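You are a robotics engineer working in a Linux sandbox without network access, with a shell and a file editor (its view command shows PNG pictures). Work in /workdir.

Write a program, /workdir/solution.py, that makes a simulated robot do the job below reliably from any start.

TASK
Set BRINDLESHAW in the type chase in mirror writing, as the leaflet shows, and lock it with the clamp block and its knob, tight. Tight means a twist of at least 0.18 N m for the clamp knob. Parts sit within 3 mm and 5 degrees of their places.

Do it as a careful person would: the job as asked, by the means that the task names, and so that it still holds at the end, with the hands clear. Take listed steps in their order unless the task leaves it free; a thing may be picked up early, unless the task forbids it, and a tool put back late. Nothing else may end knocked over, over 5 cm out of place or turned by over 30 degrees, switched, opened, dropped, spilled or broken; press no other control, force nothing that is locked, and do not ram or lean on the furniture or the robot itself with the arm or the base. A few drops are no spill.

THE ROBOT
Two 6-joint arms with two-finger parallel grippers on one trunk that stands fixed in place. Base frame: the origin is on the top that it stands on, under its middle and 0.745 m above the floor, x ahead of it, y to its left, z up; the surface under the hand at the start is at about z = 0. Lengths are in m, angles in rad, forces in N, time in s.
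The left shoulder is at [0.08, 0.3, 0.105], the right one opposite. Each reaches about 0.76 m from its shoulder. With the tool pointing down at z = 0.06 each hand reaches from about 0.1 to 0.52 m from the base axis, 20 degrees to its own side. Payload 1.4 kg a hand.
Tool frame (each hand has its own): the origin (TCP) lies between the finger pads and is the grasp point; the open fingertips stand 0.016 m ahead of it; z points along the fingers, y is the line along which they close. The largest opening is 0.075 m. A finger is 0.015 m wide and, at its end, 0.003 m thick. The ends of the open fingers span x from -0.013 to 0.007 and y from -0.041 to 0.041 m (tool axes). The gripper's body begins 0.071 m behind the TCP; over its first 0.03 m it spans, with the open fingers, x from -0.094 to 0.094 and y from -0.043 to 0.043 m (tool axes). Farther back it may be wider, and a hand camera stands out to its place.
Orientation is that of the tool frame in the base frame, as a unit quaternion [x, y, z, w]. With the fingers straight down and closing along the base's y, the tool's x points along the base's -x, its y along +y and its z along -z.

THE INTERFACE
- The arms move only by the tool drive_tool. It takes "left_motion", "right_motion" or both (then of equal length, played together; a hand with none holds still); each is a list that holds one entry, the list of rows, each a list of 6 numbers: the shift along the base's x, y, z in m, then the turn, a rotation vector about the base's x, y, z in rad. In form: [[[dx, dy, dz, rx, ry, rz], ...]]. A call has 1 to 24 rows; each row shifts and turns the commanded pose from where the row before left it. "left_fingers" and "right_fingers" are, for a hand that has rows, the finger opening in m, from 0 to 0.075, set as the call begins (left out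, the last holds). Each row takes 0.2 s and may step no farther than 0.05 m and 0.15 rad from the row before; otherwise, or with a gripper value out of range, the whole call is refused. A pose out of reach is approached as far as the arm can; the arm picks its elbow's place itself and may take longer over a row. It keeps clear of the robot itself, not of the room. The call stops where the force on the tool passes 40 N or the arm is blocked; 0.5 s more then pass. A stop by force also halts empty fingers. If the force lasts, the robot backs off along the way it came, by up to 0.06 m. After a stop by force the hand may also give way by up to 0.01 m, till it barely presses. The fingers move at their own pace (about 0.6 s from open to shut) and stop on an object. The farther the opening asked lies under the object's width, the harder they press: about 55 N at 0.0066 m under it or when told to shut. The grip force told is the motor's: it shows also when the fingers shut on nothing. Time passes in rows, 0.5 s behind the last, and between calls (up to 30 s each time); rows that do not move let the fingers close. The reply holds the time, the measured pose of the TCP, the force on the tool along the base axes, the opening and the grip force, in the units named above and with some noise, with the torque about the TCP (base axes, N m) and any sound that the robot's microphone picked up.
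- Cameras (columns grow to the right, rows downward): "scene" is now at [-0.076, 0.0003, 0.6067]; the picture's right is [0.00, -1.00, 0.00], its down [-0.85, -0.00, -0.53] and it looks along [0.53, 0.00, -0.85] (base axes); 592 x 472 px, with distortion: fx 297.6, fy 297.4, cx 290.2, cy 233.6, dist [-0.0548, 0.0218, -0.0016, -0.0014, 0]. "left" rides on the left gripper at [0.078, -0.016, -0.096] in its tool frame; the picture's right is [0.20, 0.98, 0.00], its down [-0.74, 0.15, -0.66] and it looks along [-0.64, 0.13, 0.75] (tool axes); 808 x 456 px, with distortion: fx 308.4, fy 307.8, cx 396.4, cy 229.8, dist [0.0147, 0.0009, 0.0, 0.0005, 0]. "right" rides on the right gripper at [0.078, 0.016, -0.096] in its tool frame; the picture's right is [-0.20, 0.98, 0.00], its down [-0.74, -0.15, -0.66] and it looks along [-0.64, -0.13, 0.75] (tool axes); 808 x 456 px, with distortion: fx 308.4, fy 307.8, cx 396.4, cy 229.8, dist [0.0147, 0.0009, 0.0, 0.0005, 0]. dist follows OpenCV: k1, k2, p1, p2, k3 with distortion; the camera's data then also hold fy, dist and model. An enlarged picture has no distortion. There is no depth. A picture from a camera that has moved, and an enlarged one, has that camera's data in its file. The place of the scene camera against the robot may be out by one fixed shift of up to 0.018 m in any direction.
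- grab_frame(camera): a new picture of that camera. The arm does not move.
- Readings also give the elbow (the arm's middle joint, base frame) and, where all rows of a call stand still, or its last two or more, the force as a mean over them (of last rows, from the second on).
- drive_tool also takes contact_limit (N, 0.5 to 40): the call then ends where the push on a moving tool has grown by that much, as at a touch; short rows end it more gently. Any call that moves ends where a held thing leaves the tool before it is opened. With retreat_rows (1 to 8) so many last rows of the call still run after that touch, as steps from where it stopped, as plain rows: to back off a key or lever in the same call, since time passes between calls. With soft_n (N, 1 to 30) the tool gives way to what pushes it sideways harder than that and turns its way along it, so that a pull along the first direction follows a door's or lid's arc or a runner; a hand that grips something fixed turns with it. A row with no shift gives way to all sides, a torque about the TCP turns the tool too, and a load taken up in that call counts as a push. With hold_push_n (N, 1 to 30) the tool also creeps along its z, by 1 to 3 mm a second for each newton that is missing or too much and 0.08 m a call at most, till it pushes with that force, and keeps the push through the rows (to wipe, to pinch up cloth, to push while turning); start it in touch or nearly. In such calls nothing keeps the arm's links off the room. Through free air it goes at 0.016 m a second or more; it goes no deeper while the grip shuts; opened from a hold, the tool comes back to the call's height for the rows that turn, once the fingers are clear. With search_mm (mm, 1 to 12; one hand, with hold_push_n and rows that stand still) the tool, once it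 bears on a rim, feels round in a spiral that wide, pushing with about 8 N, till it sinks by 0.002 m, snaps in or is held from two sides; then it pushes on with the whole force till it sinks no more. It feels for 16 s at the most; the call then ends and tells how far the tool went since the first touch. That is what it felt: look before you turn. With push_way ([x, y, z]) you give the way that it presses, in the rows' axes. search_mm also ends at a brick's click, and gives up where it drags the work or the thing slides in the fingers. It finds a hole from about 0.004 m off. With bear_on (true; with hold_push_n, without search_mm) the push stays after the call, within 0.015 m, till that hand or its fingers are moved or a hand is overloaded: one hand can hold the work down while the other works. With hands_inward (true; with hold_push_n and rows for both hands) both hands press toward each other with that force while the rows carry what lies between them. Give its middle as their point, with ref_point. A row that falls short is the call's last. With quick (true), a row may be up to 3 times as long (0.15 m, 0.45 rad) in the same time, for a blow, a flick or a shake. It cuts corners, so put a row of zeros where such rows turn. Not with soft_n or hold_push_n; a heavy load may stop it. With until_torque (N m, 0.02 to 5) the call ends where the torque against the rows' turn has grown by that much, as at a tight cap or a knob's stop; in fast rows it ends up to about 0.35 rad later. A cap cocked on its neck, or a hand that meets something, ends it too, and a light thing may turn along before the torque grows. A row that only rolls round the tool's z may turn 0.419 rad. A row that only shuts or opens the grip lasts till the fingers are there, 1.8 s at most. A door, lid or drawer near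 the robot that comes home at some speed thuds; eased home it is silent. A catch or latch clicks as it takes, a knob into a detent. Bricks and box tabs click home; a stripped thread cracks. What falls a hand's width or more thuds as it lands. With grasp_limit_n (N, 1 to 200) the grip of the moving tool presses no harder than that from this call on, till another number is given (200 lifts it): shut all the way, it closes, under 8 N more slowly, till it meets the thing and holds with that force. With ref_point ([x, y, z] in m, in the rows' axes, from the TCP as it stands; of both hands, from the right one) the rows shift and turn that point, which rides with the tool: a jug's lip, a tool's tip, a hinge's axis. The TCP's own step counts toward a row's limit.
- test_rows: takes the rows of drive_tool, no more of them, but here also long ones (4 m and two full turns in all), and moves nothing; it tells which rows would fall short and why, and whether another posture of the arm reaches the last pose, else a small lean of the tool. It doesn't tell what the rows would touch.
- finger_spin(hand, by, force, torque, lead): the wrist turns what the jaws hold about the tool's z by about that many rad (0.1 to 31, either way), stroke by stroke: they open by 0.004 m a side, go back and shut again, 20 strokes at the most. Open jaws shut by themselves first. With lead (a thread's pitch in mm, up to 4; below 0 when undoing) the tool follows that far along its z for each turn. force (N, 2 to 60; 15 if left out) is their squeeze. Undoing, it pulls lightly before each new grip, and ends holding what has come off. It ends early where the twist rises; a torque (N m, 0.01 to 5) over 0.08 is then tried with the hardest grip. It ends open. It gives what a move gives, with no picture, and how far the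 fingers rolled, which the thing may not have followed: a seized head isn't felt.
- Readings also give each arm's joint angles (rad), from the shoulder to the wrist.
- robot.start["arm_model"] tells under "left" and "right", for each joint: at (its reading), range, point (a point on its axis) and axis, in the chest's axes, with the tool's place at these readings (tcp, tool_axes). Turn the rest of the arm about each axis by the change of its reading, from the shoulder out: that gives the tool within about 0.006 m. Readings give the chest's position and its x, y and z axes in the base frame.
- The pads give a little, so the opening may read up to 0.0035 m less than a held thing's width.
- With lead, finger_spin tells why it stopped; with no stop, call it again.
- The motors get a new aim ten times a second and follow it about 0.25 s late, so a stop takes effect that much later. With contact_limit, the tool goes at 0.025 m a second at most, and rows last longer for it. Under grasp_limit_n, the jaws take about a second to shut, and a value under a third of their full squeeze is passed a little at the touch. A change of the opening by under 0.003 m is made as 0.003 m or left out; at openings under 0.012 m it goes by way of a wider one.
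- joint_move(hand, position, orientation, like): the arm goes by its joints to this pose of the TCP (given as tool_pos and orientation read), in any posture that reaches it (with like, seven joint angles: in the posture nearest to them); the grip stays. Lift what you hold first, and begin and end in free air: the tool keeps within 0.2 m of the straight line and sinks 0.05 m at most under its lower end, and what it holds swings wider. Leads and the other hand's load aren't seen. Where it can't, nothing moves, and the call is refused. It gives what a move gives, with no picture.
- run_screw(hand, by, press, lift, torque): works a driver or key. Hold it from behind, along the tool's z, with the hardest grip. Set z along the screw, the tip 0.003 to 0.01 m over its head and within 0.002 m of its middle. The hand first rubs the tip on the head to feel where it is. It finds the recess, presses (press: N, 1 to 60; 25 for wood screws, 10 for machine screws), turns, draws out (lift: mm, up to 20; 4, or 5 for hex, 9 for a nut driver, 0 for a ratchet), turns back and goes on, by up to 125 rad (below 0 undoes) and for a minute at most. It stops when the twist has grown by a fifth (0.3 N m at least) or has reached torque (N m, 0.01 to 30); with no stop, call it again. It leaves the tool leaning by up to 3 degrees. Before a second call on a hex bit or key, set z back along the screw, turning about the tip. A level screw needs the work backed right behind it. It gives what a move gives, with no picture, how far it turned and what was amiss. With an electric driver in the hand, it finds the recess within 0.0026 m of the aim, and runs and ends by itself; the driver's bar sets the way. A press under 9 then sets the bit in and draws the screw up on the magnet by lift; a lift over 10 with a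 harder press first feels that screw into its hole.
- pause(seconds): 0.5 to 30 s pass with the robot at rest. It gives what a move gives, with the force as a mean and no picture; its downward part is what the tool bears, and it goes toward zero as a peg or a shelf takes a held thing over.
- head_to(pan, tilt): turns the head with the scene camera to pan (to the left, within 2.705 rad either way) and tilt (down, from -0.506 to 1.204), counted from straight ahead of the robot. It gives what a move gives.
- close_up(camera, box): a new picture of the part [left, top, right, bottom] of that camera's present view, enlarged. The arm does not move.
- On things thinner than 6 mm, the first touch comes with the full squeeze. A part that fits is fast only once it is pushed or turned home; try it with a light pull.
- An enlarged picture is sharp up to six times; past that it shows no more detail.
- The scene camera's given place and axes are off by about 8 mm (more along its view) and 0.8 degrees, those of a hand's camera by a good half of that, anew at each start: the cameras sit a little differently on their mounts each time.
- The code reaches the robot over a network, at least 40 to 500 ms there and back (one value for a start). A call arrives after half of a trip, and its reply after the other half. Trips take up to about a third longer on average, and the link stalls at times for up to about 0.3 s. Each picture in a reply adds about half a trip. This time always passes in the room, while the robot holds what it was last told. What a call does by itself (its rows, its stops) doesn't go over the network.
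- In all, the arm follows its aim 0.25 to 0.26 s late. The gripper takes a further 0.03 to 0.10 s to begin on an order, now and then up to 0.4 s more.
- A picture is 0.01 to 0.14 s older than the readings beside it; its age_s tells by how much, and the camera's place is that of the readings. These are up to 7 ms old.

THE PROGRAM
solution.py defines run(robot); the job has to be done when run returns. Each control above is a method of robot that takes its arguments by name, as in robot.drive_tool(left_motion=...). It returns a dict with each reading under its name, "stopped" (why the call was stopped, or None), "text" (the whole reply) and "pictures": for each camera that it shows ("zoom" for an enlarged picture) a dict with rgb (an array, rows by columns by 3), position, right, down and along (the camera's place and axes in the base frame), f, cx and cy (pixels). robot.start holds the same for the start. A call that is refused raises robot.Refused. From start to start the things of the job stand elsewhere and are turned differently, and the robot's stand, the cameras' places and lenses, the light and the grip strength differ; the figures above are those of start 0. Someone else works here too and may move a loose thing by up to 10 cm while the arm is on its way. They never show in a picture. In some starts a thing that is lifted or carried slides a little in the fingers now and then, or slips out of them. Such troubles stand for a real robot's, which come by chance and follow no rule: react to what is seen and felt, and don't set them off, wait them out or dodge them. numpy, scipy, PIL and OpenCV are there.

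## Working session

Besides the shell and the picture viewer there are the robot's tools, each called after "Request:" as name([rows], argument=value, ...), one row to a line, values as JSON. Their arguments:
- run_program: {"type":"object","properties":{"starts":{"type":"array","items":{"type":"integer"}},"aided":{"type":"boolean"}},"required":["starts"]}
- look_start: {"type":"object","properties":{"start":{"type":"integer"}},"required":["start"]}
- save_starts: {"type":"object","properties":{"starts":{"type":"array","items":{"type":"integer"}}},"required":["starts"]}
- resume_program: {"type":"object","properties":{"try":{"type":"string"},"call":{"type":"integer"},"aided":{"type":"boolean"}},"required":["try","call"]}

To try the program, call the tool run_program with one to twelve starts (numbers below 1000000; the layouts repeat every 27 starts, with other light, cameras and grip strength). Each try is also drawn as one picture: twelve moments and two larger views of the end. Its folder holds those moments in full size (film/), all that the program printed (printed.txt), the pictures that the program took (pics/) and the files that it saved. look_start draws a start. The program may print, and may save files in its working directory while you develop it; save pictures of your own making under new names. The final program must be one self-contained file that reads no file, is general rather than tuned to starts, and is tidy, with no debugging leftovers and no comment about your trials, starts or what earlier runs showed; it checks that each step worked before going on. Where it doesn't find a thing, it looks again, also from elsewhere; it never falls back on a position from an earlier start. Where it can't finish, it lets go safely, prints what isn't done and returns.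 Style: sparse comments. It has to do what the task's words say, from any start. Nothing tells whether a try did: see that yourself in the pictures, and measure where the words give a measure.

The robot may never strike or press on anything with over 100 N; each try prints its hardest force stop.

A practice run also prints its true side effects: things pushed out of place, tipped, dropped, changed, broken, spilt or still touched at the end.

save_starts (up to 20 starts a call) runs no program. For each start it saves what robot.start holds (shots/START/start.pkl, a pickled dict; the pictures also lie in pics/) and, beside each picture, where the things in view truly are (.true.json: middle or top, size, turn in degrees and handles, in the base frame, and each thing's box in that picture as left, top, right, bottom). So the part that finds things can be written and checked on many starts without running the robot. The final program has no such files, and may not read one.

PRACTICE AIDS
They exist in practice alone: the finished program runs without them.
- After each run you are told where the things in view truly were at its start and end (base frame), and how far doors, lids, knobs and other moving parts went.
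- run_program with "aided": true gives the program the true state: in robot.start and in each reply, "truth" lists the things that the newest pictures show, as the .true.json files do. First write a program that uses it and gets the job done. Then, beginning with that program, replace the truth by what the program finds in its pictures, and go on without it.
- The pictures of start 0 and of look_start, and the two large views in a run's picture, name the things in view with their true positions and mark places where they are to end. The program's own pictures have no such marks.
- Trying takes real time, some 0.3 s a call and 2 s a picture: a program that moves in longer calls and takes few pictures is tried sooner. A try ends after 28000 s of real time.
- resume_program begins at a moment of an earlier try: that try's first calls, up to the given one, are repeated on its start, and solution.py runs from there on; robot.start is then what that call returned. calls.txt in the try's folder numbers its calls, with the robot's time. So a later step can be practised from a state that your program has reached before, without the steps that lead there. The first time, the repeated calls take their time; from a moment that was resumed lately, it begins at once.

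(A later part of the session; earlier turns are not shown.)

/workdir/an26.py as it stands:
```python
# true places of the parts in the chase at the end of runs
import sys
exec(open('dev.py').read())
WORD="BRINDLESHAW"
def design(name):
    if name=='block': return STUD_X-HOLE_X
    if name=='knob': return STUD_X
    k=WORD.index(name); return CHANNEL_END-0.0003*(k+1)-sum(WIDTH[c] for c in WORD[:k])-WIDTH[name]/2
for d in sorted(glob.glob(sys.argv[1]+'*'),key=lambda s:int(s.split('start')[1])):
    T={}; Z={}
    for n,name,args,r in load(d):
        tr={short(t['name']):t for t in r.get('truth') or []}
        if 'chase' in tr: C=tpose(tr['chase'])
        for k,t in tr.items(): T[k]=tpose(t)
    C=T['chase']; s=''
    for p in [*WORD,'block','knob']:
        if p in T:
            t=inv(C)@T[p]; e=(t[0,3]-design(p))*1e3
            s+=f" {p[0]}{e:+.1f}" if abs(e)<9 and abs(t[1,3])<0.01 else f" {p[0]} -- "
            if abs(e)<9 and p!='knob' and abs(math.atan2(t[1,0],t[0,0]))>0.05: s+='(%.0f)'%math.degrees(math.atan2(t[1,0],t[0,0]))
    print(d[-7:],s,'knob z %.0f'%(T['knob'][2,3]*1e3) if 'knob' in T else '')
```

```bash
cd /workdir; grep -E "TROUBLE|STOPPED|WRONG|FALLEN|ASKEW" runs/040_start*/notes.txt | cut -c10-200; python3 an26.py runs/040_
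```

```text
start141/notes.txt:655 STOPPED stopped in row 4 (right hand): the torque grew by the amount asked; the commanded pose is now the measured one [-169.3 -165.1  226.1  -53.7   13.7 1958.6]
start149/notes.txt:45    truth L [-587.6  -41.7   -0.0 -179.7] WRONG
start149/notes.txt:250 TROUBLE Trouble('L is not where it was')
start149/notes.txt:256 FALLEN left L1 0.73 95 [239.0 129.3  -8.1] [3.1 0.6 0.8]
start149/notes.txt:273 STOPPED stopped in row 6 (right hand): the held thing left the tool; the commanded pose is now the measured one [ 354.9   44.7   -8.8   25.7 -138.2  968.9]
start149/notes.txt:273 TROUBLE Stopped('stopped in row 6 (right hand): the held thing left the tool; the commanded pose is now the measured one')
start149/notes.txt:282 FALLEN right L2 0.9 97 [ 268.4 -204.6   -0.3] [ 1.2 -0.3 23.4]
start149/notes.txt:285 FALLEN right L2 0.87 79 [ 267.3 -203.7   -0.5] [ 1.1  0.3 23.3]
start149/notes.txt:305 FALLEN right L2 0.9 67 [316.2 -39.0  -0.1] [ 2.1 -0.8 59.4]
start149/notes.txt:312 FALLEN left L2 0.87 67 [317.7 -37.3  -0.8] [ 1.1 -4.2 59.8]
start149/notes.txt:684 STOPPED stopped in row 14 (right hand): the torque grew by the amount asked; the commanded pose is now the measured one [ -35.8 -145.2  165.0   18.3  -50.6  968.9]
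start157/notes.txt:6    truth chase [53.9 13.1 -0.1 -1.2] WRONG
start157/notes.txt:8    truth knob [  7.2 -47.9  -0.1  74.4] WRONG
start157/notes.txt:291 TROUBLE Trouble('E lies elsewhere')
start161/notes.txt:49    truth L [-634.7  250.7   -0.0  143.2] WRONG
start161/notes.txt:255 TROUBLE Trouble('L is not where it was')
start161/notes.txt:278 TROUBLE Trouble('L cannot be set from here')
start161/notes.txt:329 TROUBLE Trouble('the fingers do not get down around E')
start161/notes.txt:397 STOPPED stopped in row 6 (right hand): the held thing left the tool; the commanded pose is now the measured one [ -1.7  -2.0 -15.3  10.0   2.3  -6.7]
start161/notes.txt:397 TROUBLE Stopped('stopped in row 6 (right hand): the held thing left the tool; the commanded pose is now the measured one')
start161/notes.txt:403 FALLEN right S0 0.9 72 [ 239.1 -460.9    2.8] [ -1.1  -0.2 -59.0]
start161/notes.txt:406 FALLEN right S0 0.88 77 [ 237.1 -459.5    3.3] [ -0.5   0.4 -58.7]
start161/notes.txt:424 FALLEN right S0 0.93 77 [199.3 -60.7  -0.4] [ 0.4  1.0 30.1]
start161/notes.txt:430 FALLEN left S0 0.8 61 [200.9 -60.3  -0.1] [ 1.8 -0.7 30.2]
start161/notes.txt:450 TROUBLE Trouble('S is not where it was')
start161/notes.txt:457 FALLEN left S0 0.89 70 [125.4 -67.1   2.1] [  -3.4   -1.4 -148.0]
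start161/notes.txt:460 FALLEN left S0 0.83 85 [127.9 -63.8   0.7] [   0.7    2.3 -148.5]
start161/notes.txt:478 FALLEN left S0 0.83 84 [198.6 -57.5   1.5] [-0.2  0.6 30.0]
start161/notes.txt:480 FALLEN left S0 0.88 120 [197.0 -57.8  -1.7] [ 0.9  1.2 30.3]
start161/notes.txt:714 STOPPED right hand out of reach, approached as far as the arm can [-19.3  63.5 -44.2 -22.1  -1.1 277.7]
start161/notes.txt:728 STOPPED right hand out of reach, approached as far as the arm can [-18.7  54.4 -50.4  -9.3   8.1 275.8]
start161/notes.txt:743 STOPPED right hand out of reach, approached as far as the arm can [-15.9  57.7 -36.0 -30.4  -0.3 305.4]
start161/notes.txt:758 STOPPED right hand out of reach, approached as far as the arm can [-17.7  62.2 -53.2 -12.9  -2.1 315.7]
start161/notes.txt:773 STOPPED right hand out of reach, approached as far as the arm can [-22.3  63.7 -42.3 -27.2  -6.2 321.6]
start161/notes.txt:788 STOPPED right hand out of reach, approached as far as the arm can [-21.9  67.7 -49.7 -24.7  -3.3 348.3]
start161/notes.txt:803 STOPPED right hand out of reach, approached as far as the arm can [-13.4  68.6 -55.1 -26.6   4.7 403.7]
start161/notes.txt:818 STOPPED right hand out of reach, approached as far as the arm can [-24.5  63.8 -51.3 -25.8   0.9 360.0]
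start161/notes.txt:833 STOPPED right hand out of reach, approached as far as the arm can [-22.0  74.9 -59.5 -20.4  -4.4 383.1]
start161/notes.txt:848 STOPPED right hand out of reach, approached as far as the arm can [-21.1  72.6 -56.0 -28.3   6.1 410.3]
start161/notes.txt:863 STOPPED right hand out of reach, approached as far as the arm can [-22.0  79.0 -63.6 -19.7 -12.0 405.6]
start161/notes.txt:878 STOPPED right hand out of reach, approached as far as the arm can [-19.6  80.5 -61.9 -34.7  15.5 469.1]
start161/notes.txt:893 STOPPED right hand out of reach, approached as far as the arm can [-28.0  83.3 -66.6 -22.3  -2.6 426.0]
start161/notes.txt:908 STOPPED right hand out of reach, approached as far as the arm can [-20.8  86.7 -64.7 -38.0   6.9 503.3]
start161/notes.txt:923 STOPPED right hand out of reach, approached as far as the arm can [-29.0  94.1 -76.5 -21.0  -3.0 476.8]
start161/notes.txt:933 STOPPED the arm did not follow [ 18.3  16.2 -11.0 -20.5  23.3 125.0]
start161/notes.txt:933 TROUBLE Stopped('the arm did not follow')
start161/notes.txt:936 STOPPED the arm did not follow [ -1.2 -23.3  13.0 122.6   0.7   0.4]
start161/notes.txt:946 STOPPED right hand out of reach, approached as far as the arm can [-16.0  61.9 -54.2 -19.3  14.6 336.9]
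start161/notes.txt:961 STOPPED right hand out of reach, approached as far as the arm can [-24.7  67.1 -47.7 -30.3 -11.6 343.2]
start161/notes.txt:976 STOPPED right hand out of reach, approached as far as the arm can [-17.8  70.3 -56.9 -24.7  -1.8 384.8]
start161/notes.txt:991 STOPPED right hand out of reach, approached as far as the arm can [-23.9  75.6 -55.7 -27.2  -1.1 384.5]
start161/notes.txt:1006 STOPPED right hand out of reach, approached as far as the arm can [-20.5  76.4 -62.8 -26.3  -1.7 433.3]
start161/notes.txt:1021 STOPPED right hand out of reach, approached as far as the arm can [-20.1  76.4 -59.6 -29.6   6.8 429.4]
start161/notes.txt:1036 STOPPED right hand out of reach, approached as far as the arm can [-27.5  81.5 -64.1 -25.8  -0.8 424.2]
start161/notes.txt:1051 STOPPED right hand out of reach, approached as far as the arm can [-21.3  85.7 -66.3 -31.4  -1.6 478.0]
start161/notes.txt:1066 STOPPED right hand out of reach, approached as far as the arm can [-30.5  89.2 -73.8 -25.2  -0.7 473.1]
start161/notes.txt:1081 STOPPED right hand out of reach, approached as far as the arm can [ -5.8 107.9 -81.4 -37.0   5.9 610.4]
start161/notes.txt:1096 STOPPED right hand out of reach, approached as far as the arm can [-35.9  86.6 -70.9 -29.2 -26.7 485.1]
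start161/notes.txt:1109 STOPPED the arm did not follow [ 35.5   0.3  12.3   1.8  64.2 132.1]
start161/notes.txt:1109 TROUBLE Stopped('the arm did not follow')
start161/notes.txt:1122 STOPPED right hand out of reach, approached as far as the arm can [-18.1  67.5 -60.2 -17.7   7.6 351.8]
start161/notes.txt:1137 STOPPED right hand out of reach, approached as far as the arm can [-22.6  71.3 -54.1 -30.3  -3.9 386.2]
start161/notes.txt:1152 STOPPED right hand out of reach, approached as far as the arm can [-23.9  79.3 -61.3 -25.9   0.6 401.1]
start161/notes.txt:1167 STOPPED right hand out of reach, approached as far as the arm can [-22.8  79.0 -58.6 -35.1  -4.0 441.9]
start161/notes.txt:1182 STOPPED right hand out of reach, approached as far as the arm can [-24.7  84.1 -65.3 -26.8  -1.5 437.9]
start161/notes.txt:1197 STOPPED right hand out of reach, approached as far as the arm can [-26.4  89.7 -71.0 -29.9  -1.4 483.3]
start161/notes.txt:1212 STOPPED right hand out of reach, approached as far as the arm can [-23.5  89.3 -70.2 -39.4   0.6 532.4]
start161/notes.txt:1227 STOPPED right hand out of reach, approached as far as the arm can [-22.6  97.5 -79.2 -24.6  -0.8 512.2]
start161/notes.txt:1242 STOPPED right hand out of reach, approached as far as the arm can [-15.0 103.1 -79.0 -37.5   4.2 588.7]
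start161/notes.txt:1257 STOPPED right hand out of reach, approached as far as the arm can [-32.5  93.1 -74.7 -31.7  -3.9 510.6]
start161/notes.txt:1267 STOPPED the arm did not follow [ 13.7  23.2 -16.0 -20.5  21.6 136.7]
start161/notes.txt:1267 TROUBLE Stopped('the arm did not follow')
start161/notes.txt:1270 STOPPED right hand out of reach, approached as far as the arm can [   1.6  -34.6 -140.6  159.7    2.6   -0.0]
start161/notes.txt:1282 STOPPED right hand out of reach, approached as far as the arm can [-20.3  70.7 -62.9 -19.4  11.7 381.3]
start161/notes.txt:1297 STOPPED right hand out of reach, approached as far as the arm can [-21.1  80.0 -63.5 -26.6  -6.7 417.9]
start161/notes.txt:1312 STOPPED right hand out of reach, approached as far as the arm can [-22.6  79.6 -56.8 -36.4  -3.9 433.1]
start161/notes.txt:1327 STOPPED right hand out of reach, approached as far as the arm can [-23.9  84.2 -65.7 -28.9  -4.3 450.2]
start161/notes.txt:1342 STOPPED right hand out of reach, approached as far as the arm can [-24.5  85.1 -64.5 -30.7  -0.0 453.3]
start161/notes.txt:1357 STOPPED right hand out of reach, approached as far as the arm can [-25.0  92.3 -74.4 -26.0   3.2 488.2]
start161/notes.txt:1372 STOPPED right hand out of reach, approached as far as the arm can [-23.7  89.3 -73.3 -32.9  -5.6 529.2]
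start161/notes.txt:1387 STOPPED right hand out of reach, approached as far as the arm can [-27.1  96.4 -76.3 -29.8  -1.6 513.4]
start161/notes.txt:1400 STOPPED the arm did not follow [ 27.6  11.1  12.2  11.1  40.7 120.2]
start161/notes.txt:1400 TROUBLE Stopped('the arm did not follow')
start161/notes.txt:1412 STOPPED right hand out of reach, approached as far as the arm can [-19.5  79.2 -74.1 -11.1   6.3 397.6]
start161/notes.txt:1427 STOPPED right hand out of reach, approached as far as the arm can [-23.9  76.7 -52.9 -40.9  -6.8 434.5]
start161/notes.txt:1442 STOPPED right hand out of reach, approached as far as the arm can [-23.5  81.3 -65.0 -26.8  -6.4 434.7]
start161/notes.txt:1457 STOPPED right hand out of reach, approached as far as the arm can [-22.3  84.3 -64.9 -30.6   2.5 460.5]
start161/notes.txt:1472 STOPPED right hand out of reach, approached as far as the arm can [-26.6  85.8 -67.8 -30.7  -2.7 466.3]
start161/notes.txt:1487 STOPPED right hand out of reach, approached as far as the arm can [-23.8  93.1 -74.1 -27.9   8.4 498.1]
start161/notes.txt:1502 STOPPED right hand out of reach, approached as far as the arm can [-20.8  99.1 -76.6 -30.3  -0.3 528.6]
start161/notes.txt:1517 STOPPED right hand out of reach, approached as far as the arm can [-22.1  98.2 -80.0 -31.3  -2.3 556.5]
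start161/notes.txt:1532 STOPPED right hand out of reach, approached as far as the arm can [-19.8 103.9 -85.1 -30.5  -2.8 586.8]
start161/notes.txt:1547 STOPPED right hand out of reach, approached as far as the arm can [-21.8 103.0 -85.5 -28.5  -9.4 585.0]
start161/notes.txt:1562 STOPPED right hand out of reach, approached as far as the arm can [-20.0 109.7 -79.9 -38.2   0.2 590.1]
start161/notes.txt:1572 STOPPED the arm did not follow [  7.4  26.3 -13.9 -21.8   5.1 138.3]
start161/notes.txt:1572 TROUBLE Stopped('the arm did not follow')
start161/notes.txt:1575 STOPPED right hand out of reach, approached as far as the arm can [   0.9  -34.3 -141.7  162.1    3.7    1.4]
start161/notes.txt:1586 STOPPED right hand out of reach, approached as far as the arm can [-21.6  78.5 -71.2 -18.4   4.4 420.9]
start161/notes.txt:1601 STOPPED right hand out of reach, approached as far as the arm can [-25.3  83.8 -61.4 -35.1  -3.2 449.6]
start161/notes.txt:1616 STOPPED right hand out of reach, approached as far as the arm can [-20.6  94.2 -73.1 -26.9  -4.0 475.3]
start161/notes.txt:1631 STOPPED right hand out of reach, approached as far as the arm can [-20.6  89.5 -71.5 -34.3  -0.2 514.6]
start161/notes.txt:1646 STOPPED right hand out of reach, approached as far as the arm can [-24.7  95.0 -75.3 -34.1  -1.9 533.8]
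start161/notes.txt:1661 STOPPED right hand out of reach, approached as far as the arm can [-20.8 100.4 -82.9 -28.3   0.3 554.2]
start161/notes.txt:1676 STOPPED right hand out of reach, approached as far as the arm can [-21.3  99.2 -80.0 -36.6   2.4 576.3]
start161/notes.txt:1691 STOPPED right hand out of reach, approached as far as the arm can [-25.0 107.8 -84.8 -33.2  -4.2 579.8]
start161/notes.txt:1701 STOPPED the arm did not follow [ 15.4  27.8 -18.2 -18.1  13.7 151.2]
start161/notes.txt:1701 TROUBLE Stopped('the arm did not follow')
start161/notes.txt:1704 STOPPED right hand out of reach, approached as far as the arm can [  -2.1  -36.6 -146.9  168.9    0.5   -4.0]
start161/notes.txt:1712 STOPPED right hand out of reach, approached as far as the arm can [-18.4  90.9 -81.0 -15.8   5.5 462.6]
start161/notes.txt:1727 STOPPED right hand out of reach, approached as far as the arm can [-27.2  85.9 -62.5 -39.0  -3.6 473.7]
start161/notes.txt:1742 STOPPED right hand out of reach, approached as far as the arm can [-24.2  86.7 -67.3 -34.8  -1.2 486.8]
start161/notes.txt:1757 STOPPED right hand out of reach, approached as far as the arm can [-20.9  99.5 -77.8 -30.0  -1.4 521.7]
start161/notes.txt:1772 STOPPED right hand out of reach, approached as far as the arm can [-23.2  93.3 -79.7 -31.5  -8.1 555.5]
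start161/notes.txt:1787 STOPPED right hand out of reach, approached as far as the arm can [-25.8 103.7 -81.4 -35.0   2.8 560.7]
start161/notes.txt:1797 STOPPED the arm did not follow [ 11.3  25.6 -17.1 -16.7  10.8 129.1]
start161/notes.txt:1797 TROUBLE Stopped('the arm did not follow')
start161/notes.txt:1800 STOPPED right hand out of reach, approached as far as the arm can [   0.4  -35.5 -148.5  170.3    2.9   -0.7]
start161/notes.txt:1811 STOPPED right hand out of reach, approached as far as the arm can [-21.6  82.5 -76.0 -20.4   4.1 461.6]
start161/notes.txt:1826 STOPPED right hand out of reach, approached as far as the arm can [-23.5  91.1 -67.8 -35.0  -0.4 480.1]
start161/notes.txt:1841 STOPPED right hand out of reach, approached as far as the arm can [-23.7  91.7 -73.7 -30.8  -3.2 507.3]
start161/notes.txt:1856 STOPPED right hand out of reach, approached as far as the arm can [-27.0 101.5 -77.2 -27.5  -9.5 506.1]
start161/notes.txt:1871 STOPPED right hand out of reach, approached as far as the arm can [-17.8  99.8 -80.0 -40.8   8.1 599.2]
start161/notes.txt:1886 STOPPED right hand out of reach, approached as far as the arm can [-31.8 105.8 -84.4 -30.7  -9.7 562.3]
start161/notes.txt:1896 STOPPED the arm did not follow [ 11.5  21.8 -15.4 -19.8  13.0 137.4]
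start161/notes.txt:1896 TROUBLE Stopped('the arm did not follow')
start161/notes.txt:1909 STOPPED right hand out of reach, approached as far as the arm can [-21.2  94.7 -80.7 -21.2   9.9 479.0]
start161/notes.txt:1924 STOPPED right hand out of reach, approached as far as the arm can [-21.2  90.8 -71.8 -39.2  -4.9 538.1]
start161/notes.txt:1939 STOPPED right hand out of reach, approached as far as the arm can [-27.2  95.3 -78.6 -29.1  -5.3 519.5]
start161/notes.txt:1954 STOPPED right hand out of reach, approached as far as the arm can [-18.6 106.8 -82.6 -31.3  -4.7 563.6]
start161/notes.txt:1969 STOPPED right hand out of reach, approached as far as the arm can [-23.1 104.8 -82.4 -38.1  -2.4 592.6]
start161/notes.txt:1979 STOPPED the arm did not follow [  9.5  24.5 -18.2 -14.0   6.8 125.7]
start161/notes.txt:1979 TROUBLE Stopped('the arm did not follow')
start161/notes.txt:1982 STOPPED right hand out of reach, approached as far as the arm can [  -0.4  -40.7 -147.9  171.1    2.0   -0.9]
start161/notes.txt:1993 STOPPED right hand out of reach, approached as far as the arm can [  1.3  12.0  18.5 -19.5   4.8   4.8]
start161/notes.txt:1993 TROUBLE Stopped('right hand out of reach, approached as far as the arm can')
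start161/notes.txt:2009 STOPPED right hand out of reach, approached as far as the arm can [-22.8  93.6 -79.2 -21.1   8.2 473.5]
start161/notes.txt:2024 STOPPED right hand out of reach, approached as far as the arm can [-20.7  93.9 -77.6 -30.7  -4.5 538.9]
start161/notes.txt:2039 STOPPED right hand out of reach, approached as far as the arm can [-25.9  98.2 -73.8 -36.7  -3.6 525.6]
start161/notes.txt:2054 STOPPED right hand out of reach, approached as far as the arm can [-22.9 100.5 -84.3 -29.6  -3.9 566.0]
start161/notes.txt:2069 STOPPED right hand out of reach, approached as far as the arm can [-25.6 104.2 -81.3 -33.0  -6.7 555.5]
start161/notes.txt:2084 STOPPED right hand out of reach, approached as far as the arm can [-23.0 108.4 -85.9 -32.3  -0.2 576.6]
start161/notes.txt:2094 STOPPED the arm did not follow [  7.0  29.8 -15.6 -22.1   3.0 137.4]
start161/notes.txt:2094 TROUBLE Stopped('the arm did not follow')
start161/notes.txt:2097 STOPPED right hand out of reach, approached as far as the arm can [   2.0  -35.3 -149.1  170.0    4.2    2.3]
start161/notes.txt:2108 STOPPED right hand out of reach, approached as far as the arm can [-18.4  96.8 -86.9 -15.9  10.7 493.0]
start161/notes.txt:2123 STOPPED right hand out of reach, approached as far as the arm can [-24.9  91.6 -67.0 -42.9  -9.1 530.1]
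start161/notes.txt:2138 STOPPED right hand out of reach, approached as far as the arm can [-26.3  95.2 -77.3 -29.4  -5.6 523.2]
start161/notes.txt:2153 STOPPED right hand out of reach, approached as far as the arm can [-22.2 102.2 -82.2 -28.2  -1.1 543.1]
start161/notes.txt:2168 STOPPED right hand out of reach, approached as far as the arm can [-18.8 107.3 -86.5 -34.2   0.4 603.6]
start161/notes.txt:2181 STOPPED the arm did not follow [ 15.6  16.5   2.5  12.9  25.1 128.1]
start161/notes.txt:2181 TROUBLE Stopped('the arm did not follow')
start161/notes.txt:2188 STOPPED right hand out of reach, approached as far as the arm can [ -14.5   21.5  -31.5  -10.8    4.4 -183.3]
start161/notes.txt:2188 TROUBLE Stopped('right hand out of reach, approached as far as the arm can')
start161/notes.txt:2197 TROUBLE Trouble('knob is not where it was')
start162/notes.txt:359 TROUBLE Trouble('H cannot be set from here')
start162/notes.txt:580 STOPPED stopped in row 3 (left hand): the torque grew by the amount asked; the commanded pose is now the measured one [  97.6  114.3  -56.1  -81.1   -7.8 -569.5]
start167/notes.txt:166 STOPPED stopped in row 5 (left hand): the held thing left the tool; the commanded pose is now the measured one [  0.5 -15.5 -21.3  21.2  -0.8   1.5]
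start167/notes.txt:166 TROUBLE Stopped('stopped in row 5 (left hand): the held thing left the tool; the commanded pose is now the measured one')
start167/notes.txt:425 STOPPED stopped in row 5 (left hand): the held thing left the tool; the commanded pose is now the measured one [ -1.6 -10.7 -42.6  40.4  -1.2   3.0]
start167/notes.txt:425 TROUBLE Stopped('stopped in row 5 (left hand): the held thing left the tool; the commanded pose is now the measured one')
start167/notes.txt:443 STOPPED stopped in row 6 (left hand): the held thing left the tool; the commanded pose is now the measured one [ -2.0 -14.5  -8.1   1.9  -1.1  -4.7]
start167/notes.txt:443 TROUBLE Stopped('stopped in row 6 (left hand): the held thing left the tool; the commanded pose is now the measured one')
start167/notes.txt:705 STOPPED stopped in row 13 (left hand): the torque grew by the amount asked; the commanded pose is now the measured one [   52.9  -168.4   158.2    60.5    49.9 -1053.2]
start181/notes.txt:232 TROUBLE Trouble('L is not where it was')
start181/notes.txt:298 FALLEN left L 0.02 30 [354.7 262.2   4.6] [ 0.1  0.3 86.2]
start185/notes.txt:219 STOPPED right hand out of reach, approached as far as the arm can [ 21.9 -20.0  27.2 -11.5  10.0 -47.5]
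start185/notes.txt:219 TROUBLE Stopped('right hand out of reach, approached as far as the arm can')
start185/notes.txt:352 STOPPED right hand out of reach, approached as far as the arm can [  91.0  -66.2   68.5  -16.3  -27.6 -149.5]
start185/notes.txt:352 TROUBLE Stopped('right hand out of reach, approached as far as the arm can')
start185/notes.txt:357 TROUBLE Trouble('N lies elsewhere')
start185/notes.txt:360 STOPPED the arm did not follow [-263.7   66.5  -32.3   90.8 -167.4 -289.9]
start185/notes.txt:360 TROUBLE Stopped('the arm did not follow')
start185/notes.txt:366 STOPPED right hand out of reach, approached as far as the arm can [ 22.4  31.2  81.2 -83.8  30.6  34.2]
start185/notes.txt:366 TROUBLE Stopped('right hand out of reach, approached as far as the arm can')
start185/notes.txt:373 TROUBLE Trouble('N lies elsewhere')
start185/notes.txt:379 STOPPED right hand out of reach, approached as far as the arm can [ 16.9  30.6  84.2 -89.1  21.7  25.0]
start185/notes.txt:379 TROUBLE Stopped('right hand out of reach, approached as far as the arm can')
start185/notes.txt:387 STOPPED right hand out of reach, approached as far as the arm can [  -8.4    1.8  135.6 -128.2   17.9    3.6]
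start185/notes.txt:387 TROUBLE Stopped('right hand out of reach, approached as far as the arm can')
start185/notes.txt:395 STOPPED right hand out of reach, approached as far as the arm can [ 21.2  30.3  87.9 -89.9  19.0  34.7]
start185/notes.txt:395 TROUBLE Stopped('right hand out of reach, approached as far as the arm can')
start185/notes.txt:403 TROUBLE Trouble('N lies elsewhere')
start185/notes.txt:409 STOPPED right hand out of reach, approached as far as the arm can [ 26.7  32.4  50.4 -65.7  38.4  38.2]
start185/notes.txt:409 TROUBLE Stopped('right hand out of reach, approached as far as the arm can')
start185/notes.txt:416 TROUBLE Trouble('N lies elsewhere')
start185/notes.txt:446 STOPPED stopped in row 6 (right hand): the held thing left the tool; the commanded pose is now the measured one [ -0.3  -0.4 -14.9  12.2  -1.6  -1.9]
start185/notes.txt:446 TROUBLE Stopped('stopped in row 6 (right hand): the held thing left the tool; the commanded pose is now the measured one')
start185/notes.txt:454 FALLEN right N3 0.88 92 [ 201.9 -133.0    0.6] [  -1.5    0.6 -105.0]
start185/notes.txt:457 FALLEN right N3 0.92 96 [ 204.5 -132.8   -0.3] [   0.5   -0.1 -104.7]
start185/notes.txt:472 FALLEN right N3 0.87 96 [237.9 -60.7   0.5] [  0.5   0.4 -59.5]
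start185/notes.txt:474 FALLEN right N3 0.92 62 [238.0 -61.7   1.0] [  0.4   1.2 -59.5]
start185/notes.txt:539 STOPPED stopped in row 5 (right hand): the held thing left the tool; the commanded pose is now the measured one [  0.9  -7.4 -35.6  35.9   2.8   0.4]
start185/notes.txt:539 TROUBLE Stopped('stopped in row 5 (right hand): the held thing left the tool; the commanded pose is now the measured one')
start185/notes.txt:716 STOPPED stopped in row 6 (left hand): the held thing left the tool; the commanded pose is now the measured one [ -1.8  -4.2 -17.1   7.8  -1.2  -1.5]
start185/notes.txt:716 TROUBLE Stopped('stopped in row 6 (left hand): the held thing left the tool; the commanded pose is now the measured one')
start191/notes.txt:293 TROUBLE Trouble('L is not where it was')
start194/notes.txt:553 STOPPED stopped in row 19 (left hand): the torque grew by the amount asked; the commanded pose is now the measured one [   1.9  -74.2   66.6   28.3   -2.9 -412.0]
start194/notes.txt:648 STOPPED stopped in row 13 (left hand): the torque grew by the amount asked; the commanded pose is now the measured one [   42.1  -173.4   163.2    58.9    44.3 -1041.2]
tart141  B-0.5 R-0.3 I-0.2 N+0.6 D+0.0 L-0.1 E-0.4 S-0.0 H+0.7 A+0.6 W+1.6 b+1.4 k+0.7 knob z 33
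tart149  B-0.3 R+0.1 I+0.1 N+0.4 D+0.5 L+0.2 E+0.8 S+1.2 H+1.6 A+1.4 W+1.9 b+0.9 k+1.0 knob z 33
tart157  B-0.9 R-0.6 I-0.3 N-0.3 D+0.4 L+0.7 E+0.9 S+0.8 H+0.7 A+1.2 W+1.7 b-0.8 k+0.2 knob z 33
tart161  B-0.8 R+0.3 I-0.1 N+0.6 D-0.1 L-0.1 E+0.5 S+1.2 H+0.6 A+1.6 W+1.8 b+1.0 k+0.5 knob z 34
tart162  B-0.8 R-0.7 I-0.1 N+0.6 D+0.9 L+0.6 E+0.5 S+1.2 H+1.6 A+0.7 W+0.6 b-0.0 k+0.5 knob z 33
tart167  B-0.9 R-0.7 I-0.4 N+0.6 D+0.9 L+1.0 E+0.8 S+0.7 H+1.4 A+1.7 W+1.5 b+1.1 k+0.6 knob z 33
tart181  B-0.9 R-0.1 I+0.2 N-0.4 D+0.5 L-0.1 E+0.4 S+0.8 H+1.5 A+1.6 W+1.3 b+1.4 k+1.5 knob z 33
tart185  B-1.3 R-1.1 I+0.1 N-0.0 D-0.3 L+0.9 E+1.0 S+0.8 H+0.6 A+1.0 W+1.3 b-0.3 k+0.5 knob z 33
tart191  B-0.2 R-0.6 I+0.0 N+0.1 D+0.7 L+0.2 E+1.0 S+1.1 H+1.2 A+1.6 W+1.5 b+0.6 k+0.9 knob z 33
tart194  B-0.9 R-0.0 I-0.4 N+0.6 D+0.8 L+1.0 E+1.5 S+2.1 H+2.1 A+1.7 W+0.7 b+0.4 k+0.6 knob z 33
```

```bash
cd /workdir && awk '$1>=715 && $1<=990' runs/040_start161/notes.txt | grep -v -E "settle|truth|reset" | cut -c1-230 | head -150
```

```text
717 held knob 1 0.99 62 [-0.4 -0.1  0.1 -0.3 -0.7 -5.2]
717 follow chase 0.72 0.96 172 [-0.5  1.2  1.2  0.4  0.4 -0.3]
717 IN CHASE [ 0.5 -0.3  6.5] [-1.1 -0.6 -0.2]
720 SET knob [   0.1   -0.3    4.1    0.9    0.3 -154.0]
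721 route right 0 7 0.02
723 follow knob 0.99 0.99 82 [-0.2  0.2  2.0 -0.5 -0.6 -0.2]
725 follow knob 0.99 0.99 82 [ 0.8 -0.2  0.8 -0.3 -0.2  0.1]
726 at grasp [-0.5 -1.8 -0.4 -0.0 -0.1 -0.3] [ 0.8 -0.9 -2.2  0.4  2.7  1.2]
727 knob grip 0.0281 13.4
728 STOPPED right hand out of reach, approached as far as the arm can [-18.7  54.4 -50.4  -9.3   8.1 275.8]
728 stroke 0 True 0.7 [ 0.2 -1.1 -1.5] 0.04 [(-12.0, [0.117, -0.126, 0.02]), (110.0, [0.023, -0.105, 0.048])]
731 follow knob 0.99 0.99 82 [ 0.2 -1.1  1.5 -0.4 -0.2 -9.1]
731 knob [  19.3 -104.9   40.8] miss [ 1.8 -2.4 -2.1  0.7  0.5  1.0]
734 final 0.0 [ 0.4 -2.6 -0.8] 0.05 [  7.0   3.6   1.2 -12.1   1.1   0.8] [(-12.0, [0.117, -0.126, 0.02]), (107.0, [0.023, -0.105, 0.048])]
735 final -0.035 [ 1.7 -1.7 -4.9] 0.07 [  3.5   6.3  -0.3 -10.2  -1.0  -3.4] [(-12.0, [0.117, -0.126, 0.02]), (105.0, [0.023, -0.105, 0.048])]
736 final -0.07 [ 1.8 -1.8 -0.4] 0.1 [  4.0   5.0   0.8 -10.8  -0.2  -3.7] [(-12.0, [0.117, -0.126, 0.02]), (103.0, [0.023, -0.105, 0.048])]
737 final -0.105 [ 1.9 -0.2 -1.6] 0.02 [  1.7   5.4   0.6 -10.0  -1.8  -4.0] [(-12.0, [0.117, -0.126, 0.02]), (101.0, [0.023, -0.105, 0.048])]
738 final -0.14 [ 1.8 -0.9 -0.1] 0.06 [  1.9   6.9   0.7 -10.4  -1.1  -1.2] [(-12.0, [0.117, -0.126, 0.02]), (99.0, [0.023, -0.105, 0.048])]
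740 knob [  19.3 -104.9   40.8] miss [ 2.2 -2.6 -4.1  0.7  0.5  0.9]
742 knob grip 0.0274 15.4
743 STOPPED right hand out of reach, approached as far as the arm can [-15.9  57.7 -36.0 -30.4  -0.3 305.4]
743 stroke 1 True 1.3 [ 0.3 -1.7  0.0] 0.03 [(-12.0, [0.117, -0.126, 0.02]), (77.0, [0.023, -0.105, 0.048])]
746 follow knob 0.99 0.99 81 [ 1.0 -1.3  1.1 -0.3 -0.3 -3.3]
746 knob [  19.0 -104.7   41.1] miss [ 2.9 -2.5 -0.8  0.9  0.6  0.6]
749 final 0.0 [ 2.1 -1.9  0.2] 0.04 [ 4.1  0.8 -9.5  0.7 -5.4  4.1] [(-12.0, [0.117, -0.126, 0.02]), (73.0, [0.023, -0.105, 0.048])]
750 final -0.035 [ 2.5 -1.6 -2.3] 0.08 [ 3.2  0.5 -8.9  1.5 -5.2 -3.9] [(-12.0, [0.117, -0.126, 0.02]), (71.0, [0.023, -0.105, 0.048])]
751 final -0.07 [ 0.5 -2.0 -1.7] 0.07 [ 5.6  2.6 -9.7  1.6 -2.2  4.0] [(-12.0, [0.117, -0.126, 0.02]), (69.0, [0.023, -0.105, 0.048])]
752 final -0.105 [ 2.1 -3.6 -0.9] 0.06 [ 3.0  0.2 -8.5  1.2 -5.6 -0.9] [(-12.0, [0.117, -0.126, 0.02]), (66.0, [0.023, -0.105, 0.048])]
753 final -0.14 [ 2.0 -1.5 -1.2] 0.09 [ 0.3  0.6 -8.4  1.4 -7.2 -3.4] [(-12.0, [0.117, -0.126, 0.02]), (64.0, [0.023, -0.105, 0.048])]
755 knob [  19.0 -104.7   41.1] miss [ 3.1 -3.9 -1.8  1.0  0.8  0.9]
757 knob grip 0.0266 8.5
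758 STOPPED right hand out of reach, approached as far as the arm can [-17.7  62.2 -53.2 -12.9  -2.1 315.7]
758 stroke 2 True 1.9 [ 1.4 -1.8  0.0] 0.02 [(-12.0, [0.117, -0.126, 0.02]), (44.0, [0.023, -0.105, 0.048])]
761 follow knob 0.99 0.99 79 [ 0.6 -0.7  0.5 -0.3 -0.3 -2.5]
761 knob [  19.0 -104.8   41.1] miss [ 3.1 -6.2 -2.6  0.8  0.5  0.3]
764 final 0.0 [ 5.0 -4.0  0.2] 0.07 [  6.0   2.7   2.1 -11.2  -6.0   1.8] [(-12.0, [0.117, -0.126, 0.02]), (41.0, [0.023, -0.105, 0.048])]
765 final -0.035 [ 3.9 -2.5 -0.4] 0.06 [ 4.7  2.4  1.9 -9.9 -7.8 -3.9] [(-12.0, [0.117, -0.126, 0.02]), (39.0, [0.023, -0.105, 0.048])]
766 final -0.07 [ 2.4 -3.2  0.7] 0.09 [  5.1   0.7   3.5 -10.9  -7.0  -6.1] [(-12.0, [0.117, -0.126, 0.02]), (37.0, [0.023, -0.105, 0.048])]
767 final -0.105 [ 2.5 -1.9 -1.1] 0.06 [  7.5   0.6   4.4 -12.3  -3.8   0.0] [(-12.0, [0.117, -0.126, 0.02]), (35.0, [0.023, -0.105, 0.048])]
768 final -0.14 [ 2.7 -3.1  0.3] 0.07 [  5.7  -0.1   4.9 -11.3  -5.5  -8.0] [(-12.0, [0.117, -0.126, 0.02]), (33.0, [0.023, -0.105, 0.048])]
770 knob [  19.0 -104.8   41.0] miss [ 4.1 -7.1 -3.6  1.4  0.6  0.4]
772 knob grip 0.0278 7.4
773 STOPPED right hand out of reach, approached as far as the arm can [-22.3  63.7 -42.3 -27.2  -6.2 321.6]
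773 stroke 3 True 2.4 [2.6 0.1 0.7] 0.09 [(-12.0, [0.117, -0.126, 0.02]), (11.0, [0.023, -0.105, 0.048])]
776 follow knob 0.99 0.99 77 [ 0.7 -0.8  0.4 -0.3 -0.3 -2.9]
776 knob [  19.0 -104.8   41.0] miss [ 2.0 -6.8 -0.9  1.1  0.2 -0.3]
779 final 0.0 [ 3.9 -1.8  0.4] 0.04 [ 7.3 -1.6 -3.3 -4.3 -3.6  4.9] [(-12.0, [0.117, -0.126, 0.02]), (10.0, [0.023, -0.105, 0.048])]
780 final -0.035 [ 3.8 -3.2  0.0] 0.03 [ 8.8 -2.4 -2.3 -5.5 -2.7  6.3] [(-12.0, [0.117, -0.126, 0.02]), (8.0, [0.023, -0.105, 0.048])]
781 final -0.07 [ 3.0 -3.4  0.2] 0.06 [ 8.9 -5.4  0.5 -8.3 -1.4  9.5] [(-12.0, [0.117, -0.126, 0.02]), (6.0, [0.023, -0.105, 0.048])]
782 final -0.105 [ 3.3 -3.2  0.5] 0.05 [11.1 -4.3 -0.1 -7.3  1.3  9.8] [(-12.0, [0.117, -0.126, 0.02]), (5.0, [0.023, -0.105, 0.048])]
783 final -0.14 [ 3.1 -4.2  0.3] 0.01 [ 8.6 -4.5 -0.0 -6.4 -0.3  3.0] [(-12.0, [0.117, -0.126, 0.02]), (3.0, [0.023, -0.105, 0.048])]
785 knob [  19.0 -104.8   41.0] miss [ 2.1 -7.1 -1.9  1.2 -0.0  0.1]
787 knob grip 0.0281 15.1
788 STOPPED right hand out of reach, approached as far as the arm can [-21.9  67.7 -49.7 -24.7  -3.3 348.3]
788 stroke 4 True 3.0 [ 2.1 -3.1  1.1] 0.1 [(-12.0, [0.117, -0.126, 0.02]), (-16.0, [0.023, -0.105, 0.047])]
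791 follow knob 0.99 0.99 74 [ 0.2 -0.8  0.2 -0.3 -0.3  2.6]
791 knob [  19.2 -104.7   40.9] miss [ 1.6 -7.2 -0.1  0.8 -0.5  0.1]
794 final 0.0 [ 2.6 -4.0 -1.1] 0.05 [12.2 -7.2 -1.5 -8.3  8.1 16.8] [(-12.0, [0.117, -0.126, 0.02]), (-21.0, [0.023, -0.105, 0.047])]
795 final -0.035 [ 2.8 -4.5 -0.2] 0.06 [ 11.4 -10.6   1.3  -8.4   8.6   6.3] [(-12.0, [0.117, -0.126, 0.02]), (-23.0, [0.023, -0.105, 0.047])]
796 final -0.07 [ 2.4 -3.3 -0.2] 0.09 [12.0 -8.1 -0.1 -8.2  9.5 13.1] [(-12.0, [0.117, -0.126, 0.02]), (-25.0, [0.023, -0.105, 0.047])]
797 final -0.105 [ 1.8 -4.2  0.2] 0.07 [12.5 -8.9  0.8 -9.2 10.6 14.9] [(-12.0, [0.117, -0.126, 0.02]), (-27.0, [0.023, -0.105, 0.047])]
798 final -0.14 [ 2.2 -2.9  0.3] 0.08 [ 10.8 -10.7   2.3  -9.8   9.5  11.4] [(-12.0, [0.117, -0.126, 0.02]), (-29.0, [0.023, -0.105, 0.047])]
800 knob [  19.2 -104.7   40.9] miss [ 1.6 -8.1 -0.8  1.1 -0.5 -0.1]
802 knob grip 0.0266 14.7
803 STOPPED right hand out of reach, approached as far as the arm can [-13.4  68.6 -55.1 -26.6   4.7 403.7]
803 stroke 5 True 3.5 [ 2.1 -3.2  0.7] 0.05 [(-12.0, [0.117, -0.126, 0.02]), (-43.0, [0.023, -0.105, 0.047])]
806 follow knob 0.99 0.99 76 [ 0.5 -1.1  0.3 -0.2 -0.1  4.0]
806 knob [  19.2 -104.4   40.8] miss [ 0.1 -6.9 -0.2  1.3 -0.4  0.5]
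809 final 0.0 [ 4.0 -3.1 -0.2] 0.1 [ 6.1 -3.7 -1.5 -7.9  5.1 -4.9] [(-12.0, [0.117, -0.126, 0.02]), (-45.0, [0.023, -0.105, 0.047])]
810 final -0.035 [ 3.6 -3.5  0.0] 0.06 [ 6.7 -4.5 -1.0 -8.6  6.1 -0.7] [(-12.0, [0.117, -0.126, 0.02]), (-47.0, [0.023, -0.105, 0.047])]
811 final -0.07 [ 3.7 -2.0  1.4] 0.13 [ 3.7 -3.4 -1.9 -6.2  1.9 -8.6] [(-13.0, [0.117, -0.126, 0.02]), (-49.0, [0.023, -0.105, 0.047])]
812 final -0.105 [ 3.4 -0.9 -0.8] 0.08 [ 5.1 -3.3 -1.3 -7.5  5.1 -2.9] [(-13.0, [0.117, -0.126, 0.02]), (-51.0, [0.023, -0.105, 0.047])]
813 final -0.14 [ 3.5 -4.1  0.2] 0.05 [ 3.5 -2.0 -2.7 -6.6  3.8  2.0] [(-13.0, [0.117, -0.126, 0.02]), (-52.0, [0.023, -0.105, 0.047])]
815 knob [  19.2 -104.4   40.8] miss [ 0.1 -6.7 -0.6  1.0 -0.3  0.4]
817 knob grip 0.0281 15.5
818 STOPPED right hand out of reach, approached as far as the arm can [-24.5  63.8 -51.3 -25.8   0.9 360.0]
818 stroke 6 True 4.0 [ 2.2 -2.8  0.7] 0.08 [(-13.0, [0.117, -0.126, 0.02]), (-71.0, [0.023, -0.105, 0.047])]
821 follow knob 0.99 0.99 74 [-0.1 -0.3  0.3 -0.1 -0.0  1.7]
821 knob [  19.3 -104.5   40.8] miss [ 1.1 -7.6 -0.5  1.8 -0.8  0.5]
824 final 0.0 [ 3.1 -4.5  1.8] 0.04 [15.1  2.9 -1.3 -7.4 13.4  4.0] [(-13.0, [0.117, -0.126, 0.02]), (-73.0, [0.023, -0.105, 0.047])]
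825 final -0.035 [ 3.0 -2.4  2.0] 0.07 [14.2  4.5 -2.5 -7.0 12.0  8.6] [(-13.0, [0.117, -0.126, 0.02]), (-74.0, [0.023, -0.105, 0.047])]
826 final -0.07 [ 3.2 -3.1  0.8] 0.08 [ 9.6  3.4 -2.1 -5.5  7.7 -2.3] [(-13.0, [0.117, -0.126, 0.02]), (-77.0, [0.023, -0.105, 0.047])]
827 final -0.105 [ 4.0 -2.8  1.2] 0.08 [ 7.2  6.7 -4.7 -3.4  5.7 -0.7] [(-13.0, [0.117, -0.126, 0.02]), (-79.0, [0.023, -0.105, 0.047])]
828 final -0.14 [ 2.8 -3.1  0.8] 0.1 [ 6.9  7.7 -5.3 -2.8  6.1  0.9] [(-13.0, [0.117, -0.126, 0.02]), (-80.0, [0.023, -0.105, 0.047])]
830 knob [  19.3 -104.5   40.8] miss [ 1.6 -7.4 -0.7  1.5 -0.7  0.5]
832 knob grip 0.0274 15.7
833 STOPPED right hand out of reach, approached as far as the arm can [-22.0  74.9 -59.5 -20.4  -4.4 383.1]
833 stroke 7 True 4.5 [ 2.9 -2.2  0.2] 0.01 [(-13.0, [0.117, -0.126, 0.02]), (-95.0, [0.023, -0.105, 0.047])]
836 follow knob 0.99 0.99 77 [ 0.1 -0.7  0.2 -0.1 -0.1  5.2]
836 knob [  19.5 -104.3   40.8] miss [ 0.5 -6.9 -0.4  1.3 -1.0  0.3]
839 final 0.0 [ 3.1 -5.1 -1.1] 0.08 [ 13.1  -5.4   2.6 -11.8  13.6   6.5] [(-13.0, [0.117, -0.125, 0.02]), (-98.0, [0.023, -0.104, 0.047])]
840 final -0.035 [ 3.2 -3.6 -0.1] 0.12 [ 13.9  -3.7   2.0 -11.8  14.4  10.8] [(-13.0, [0.117, -0.125, 0.02]), (-99.0, [0.023, -0.104, 0.047])]
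841 final -0.07 [ 3.4 -3.9  0.7] 0.04 [ 13.5  -4.0   2.5 -10.6  14.7   5.4] [(-13.0, [0.117, -0.125, 0.02]), (-102.0, [0.023, -0.104, 0.047])]
842 final -0.105 [ 4.5 -4.2 -0.5] 0.04 [ 14.1  -4.9   3.5 -11.5  15.7   5.8] [(-13.0, [0.117, -0.125, 0.02]), (-104.0, [0.023, -0.104, 0.047])]
843 final -0.14 [ 3.3 -4.2  0.2] 0.1 [ 8.1 -2.2  1.1 -9.5  9.6  2.0] [(-13.0, [0.117, -0.125, 0.02]), (-106.0, [0.023, -0.104, 0.047])]
845 knob [  19.5 -104.3   40.7] miss [ 0.6 -7.4 -1.2  1.1 -1.0  0.5]
847 knob grip 0.0274 12.3
848 STOPPED right hand out of reach, approached as far as the arm can [-21.1  72.6 -56.0 -28.3   6.1 410.3]
848 stroke 8 True 5.0 [ 3.0 -2.6  0.9] 0.08 [(-13.0, [0.117, -0.125, 0.02]), (-123.0, [0.023, -0.104, 0.047])]
851 follow knob 0.99 0.99 76 [-0.1 -0.7  0.4 -0.1  0.1  4.6]
851 knob [  19.5 -104.0   40.8] miss [ 0.2 -7.4 -0.3  1.5 -1.2  0.4]
854 final 0.0 [ 3.9 -5.0  0.1] 0.03 [20.0  2.0 -5.0 -3.9 16.7 14.8] [(-13.0, [0.117, -0.125, 0.02]), (-118.0, [0.023, -0.104, 0.047])]
855 final -0.035 [ 4.0 -3.8 -0.2] 0.01 [17.2  0.1 -3.5 -4.2 14.8  7.5] [(-13.0, [0.117, -0.125, 0.02]), (-120.0, [0.022, -0.104, 0.047])]
856 final -0.07 [ 3.4 -3.7  0.0] 0.08 [14.6  3.6 -6.1 -2.6 10.9 10.7] [(-13.0, [0.117, -0.125, 0.02]), (-122.0, [0.022, -0.104, 0.047])]
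857 final -0.105 [ 4.6 -3.8 -0.6] 0.09 [15.8  4.5 -6.3 -1.8 13.3  9.8] [(-13.0, [0.117, -0.125, 0.02]), (-124.0, [0.022, -0.104, 0.047])]
858 final -0.14 [ 4.8 -3.3  0.1] 0.06 [12.0  6.4 -8.3  0.7  8.9  5.7] [(-13.0, [0.117, -0.125, 0.02]), (-126.0, [0.022, -0.104, 0.047])]
860 knob [  19.5 -104.0   40.7] miss [ 1.8 -7.4 -0.2  1.6 -0.9  0.5]
862 knob grip 0.0274 10.7
863 STOPPED right hand out of reach, approached as far as the arm can [-22.0  79.0 -63.6 -19.7 -12.0 405.6]
863 stroke 9 True 5.5 [ 3.5 -3.8 -0.2] 0.02 [(-13.0, [0.117, -0.125, 0.02]), (-132.0, [0.022, -0.104, 0.047])]
866 follow knob 0.99 0.99 76 [ 0.2 -0.6 -0.1 -0.1 -0.0  4.3]
866 knob [  19.5 -103.9   40.6] miss [-0.4 -7.0 -0.4  1.3 -1.4  0.3]
869 final 0.0 [ 4.4 -3.7 -0.2] 0.05 [ 15.9  -6.6   2.2 -12.1  20.6  10.5] [(-13.0, [0.117, -0.125, 0.02]), (-133.0, [0.022, -0.104, 0.047])]
870 final -0.035 [ 4.0 -4.5  0.6] 0.04 [16.1 -3.5 -0.0 -9.8 21.1 14.3] [(-13.0, [0.117, -0.125, 0.02]), (-135.0, [0.022, -0.104, 0.047])]
871 final -0.07 [ 4.8 -3.5  0.2] 0.06 [ 14.6  -4.5   0.8 -10.5  19.9  14.7] [(-13.0, [0.117, -0.125, 0.02]), (-137.0, [0.022, -0.104, 0.047])]
872 final -0.105 [ 4.4 -5.3  0.1] 0.06 [10.4 -4.7  0.5 -9.3 16.1 10.1] [(-13.0, [0.117, -0.125, 0.02]), (-139.0, [0.022, -0.104, 0.047])]
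873 final -0.14 [ 4.7 -5.5  0.5] 0.07 [ 7.5 -5.5  0.7 -7.9 12.4  1.7] [(-13.0, [0.117, -0.125, 0.02]), (-141.0, [0.022, -0.104, 0.047])]
875 knob [  19.5 -103.9   40.5] miss [-1.0 -6.9 -0.3  1.2 -1.7  0.2]
877 knob grip 0.0281 14.3
878 STOPPED right hand out of reach, approached as far as the arm can [-19.6  80.5 -61.9 -34.7  15.5 469.1]
878 stroke 10 True 5.9 [ 3.4 -4.9 -0.3] 0.06 [(-13.0, [0.117, -0.125, 0.02]), (-154.0, [0.022, -0.104, 0.047])]
881 follow knob 0.99 0.99 74 [-0.4 -0.8  0.2 -0.2  0.1 -7.1]
881 knob [  19.5 -103.7   40.5] miss [-0.9 -7.3 -0.2  1.6 -1.4  0.7]
884 final 0.0 [ 2.9 -4.8  0.6] 0.03 [11.0  1.5 -4.1 -8.9 21.1  5.7] [(-13.0, [0.117, -0.125, 0.02]), (-161.0, [0.022, -0.104, 0.047])]
885 final -0.035 [ 4.5 -5.2 -0.8] 0.1 [11.1 -0.3 -2.4 -9.3 21.6  3.2] [(-13.0, [0.117, -0.125, 0.02]), (-163.0, [0.022, -0.104, 0.047])]
886 final -0.07 [ 3.4 -4.2  0.0] 0.05 [ 4.8 -2.1 -2.1 -7.4 13.4 -7.3] [(-13.0, [0.117, -0.125, 0.02]), (-166.0, [0.022, -0.104, 0.047])]
887 final -0.105 [ 2.7 -5.3 -0.5] 0.09 [ 6.9  2.6 -5.2 -5.8 16.1  6.7] [(-13.0, [0.117, -0.125, 0.02]), (-167.0, [0.022, -0.104, 0.047])]
888 final -0.14 [ 3.5 -3.9  0.1] 0.07 [ 4.4 -0.0 -3.2 -6.0 14.4 -2.0] [(-13.0, [0.117, -0.125, 0.02]), (-170.0, [0.022, -0.104, 0.047])]
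890 knob [  19.5 -103.7   40.4] miss [-0.5 -7.5 -0.4  1.5 -1.2  0.9]
892 knob grip 0.0266 10.2
893 STOPPED right hand out of reach, approached as far as the arm can [-28.0  83.3 -66.6 -22.3  -2.6 426.0]
893 stroke 11 True 6.4 [ 3.7 -4.7  0.1] 0.03 [(-13.0, [0.117, -0.125, 0.02]), (-175.0, [0.022, -0.104, 0.047])]
896 follow knob 0.99 0.99 75 [-0.1 -0.8  0.2 -0.2  0.0  1.1]
896 knob [  19.5 -103.6   40.4] miss [-0.3 -7.4 -0.8  1.5 -1.5  0.5]
899 final 0.0 [ 3.3 -5.9  1.3] 0.01 [ 21.8  -2.3   1.6 -13.6  24.2  22.7] [(-13.0, [0.117, -0.125, 0.02]), (-164.0, [0.022, -0.104, 0.047])]
900 final -0.035 [ 4.4 -5.1  0.1] 0.04 [ 17.2  -3.1   2.2 -12.2  20.0  11.1] [(-13.0, [0.117, -0.125, 0.02]), (-167.0, [0.022, -0.104, 0.047])]
901 final -0.07 [ 4.3 -4.5 -0.6] 0.03 [ 15.7  -3.1   2.2 -11.0  18.2   7.2] [(-13.0, [0.117, -0.125, 0.02]), (-169.0, [0.022, -0.104, 0.047])]
902 final -0.105 [ 5.1 -4.2  0.2] 0.01 [ 8.7 -3.1  1.3 -7.5 11.5 -7.8] [(-13.0, [0.117, -0.125, 0.02]), (-171.0, [0.022, -0.104, 0.047])]
903 final -0.14 [ 4.8 -5.0  1.0] 0.02 [ 9.6 -2.6  1.4 -8.9 12.7  1.3] [(-13.0, [0.117, -0.125, 0.02]), (-172.0, [0.022, -0.104, 0.047])]
905 knob [  19.5 -103.6   40.3] miss [-0.8 -7.1 -0.6  1.1 -1.3  0.6]
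907 knob grip 0.0278 14.2
908 STOPPED right hand out of reach, approached as far as the arm can [-20.8  86.7 -64.7 -38.0   6.9 503.3]
908 stroke 12 True 6.8 [ 4.5 -4.8 -1.1] 0.07 [(-13.0, [0.117, -0.125, 0.02]), (-178.0, [0.022, -0.104, 0.047])]
911 follow knob 0.99 0.99 76 [-0.1 -1.0  0.3 -0.1  0.1  4.9]
911 knob [  19.6 -103.2   40.3] miss [-0.3 -6.9 -0.3  1.8 -1.3  0.3]
914 final 0.0 [ 4.1 -4.8 -0.3] 0.07 [16.4  3.0 -4.9 -7.3 17.3 17.3] [(-13.0, [0.117, -0.125, 0.02]), (-179.0, [0.022, -0.104, 0.047])]
915 final -0.035 [ 3.7 -5.4  1.3] 0.06 [14.5  4.7 -6.4 -4.3 15.1 11.0] [(-13.0, [0.117, -0.125, 0.02]), (179.0, [0.022, -0.104, 0.047])]
916 final -0.07 [ 3.9 -6.5  0.3] 0.1 [14.6  1.4 -3.8 -6.2 15.9 10.4] [(-13.0, [0.117, -0.125, 0.02]), (177.0, [0.022, -0.104, 0.047])]
917 final -0.105 [ 4.3 -5.4 -0.6] 0.06 [10.8  0.5 -3.1 -5.2 11.8  2.3] [(-13.0, [0.117, -0.125, 0.02]), (175.0, [0.022, -0.104, 0.047])]
918 final -0.14 [ 5.1 -6.1  0.1] 0.06 [ 6.6 -0.2 -3.5 -3.6  7.9 -3.6] [(-13.0, [0.117, -0.125, 0.02]), (172.0, [0.022, -0.104, 0.047])]
```

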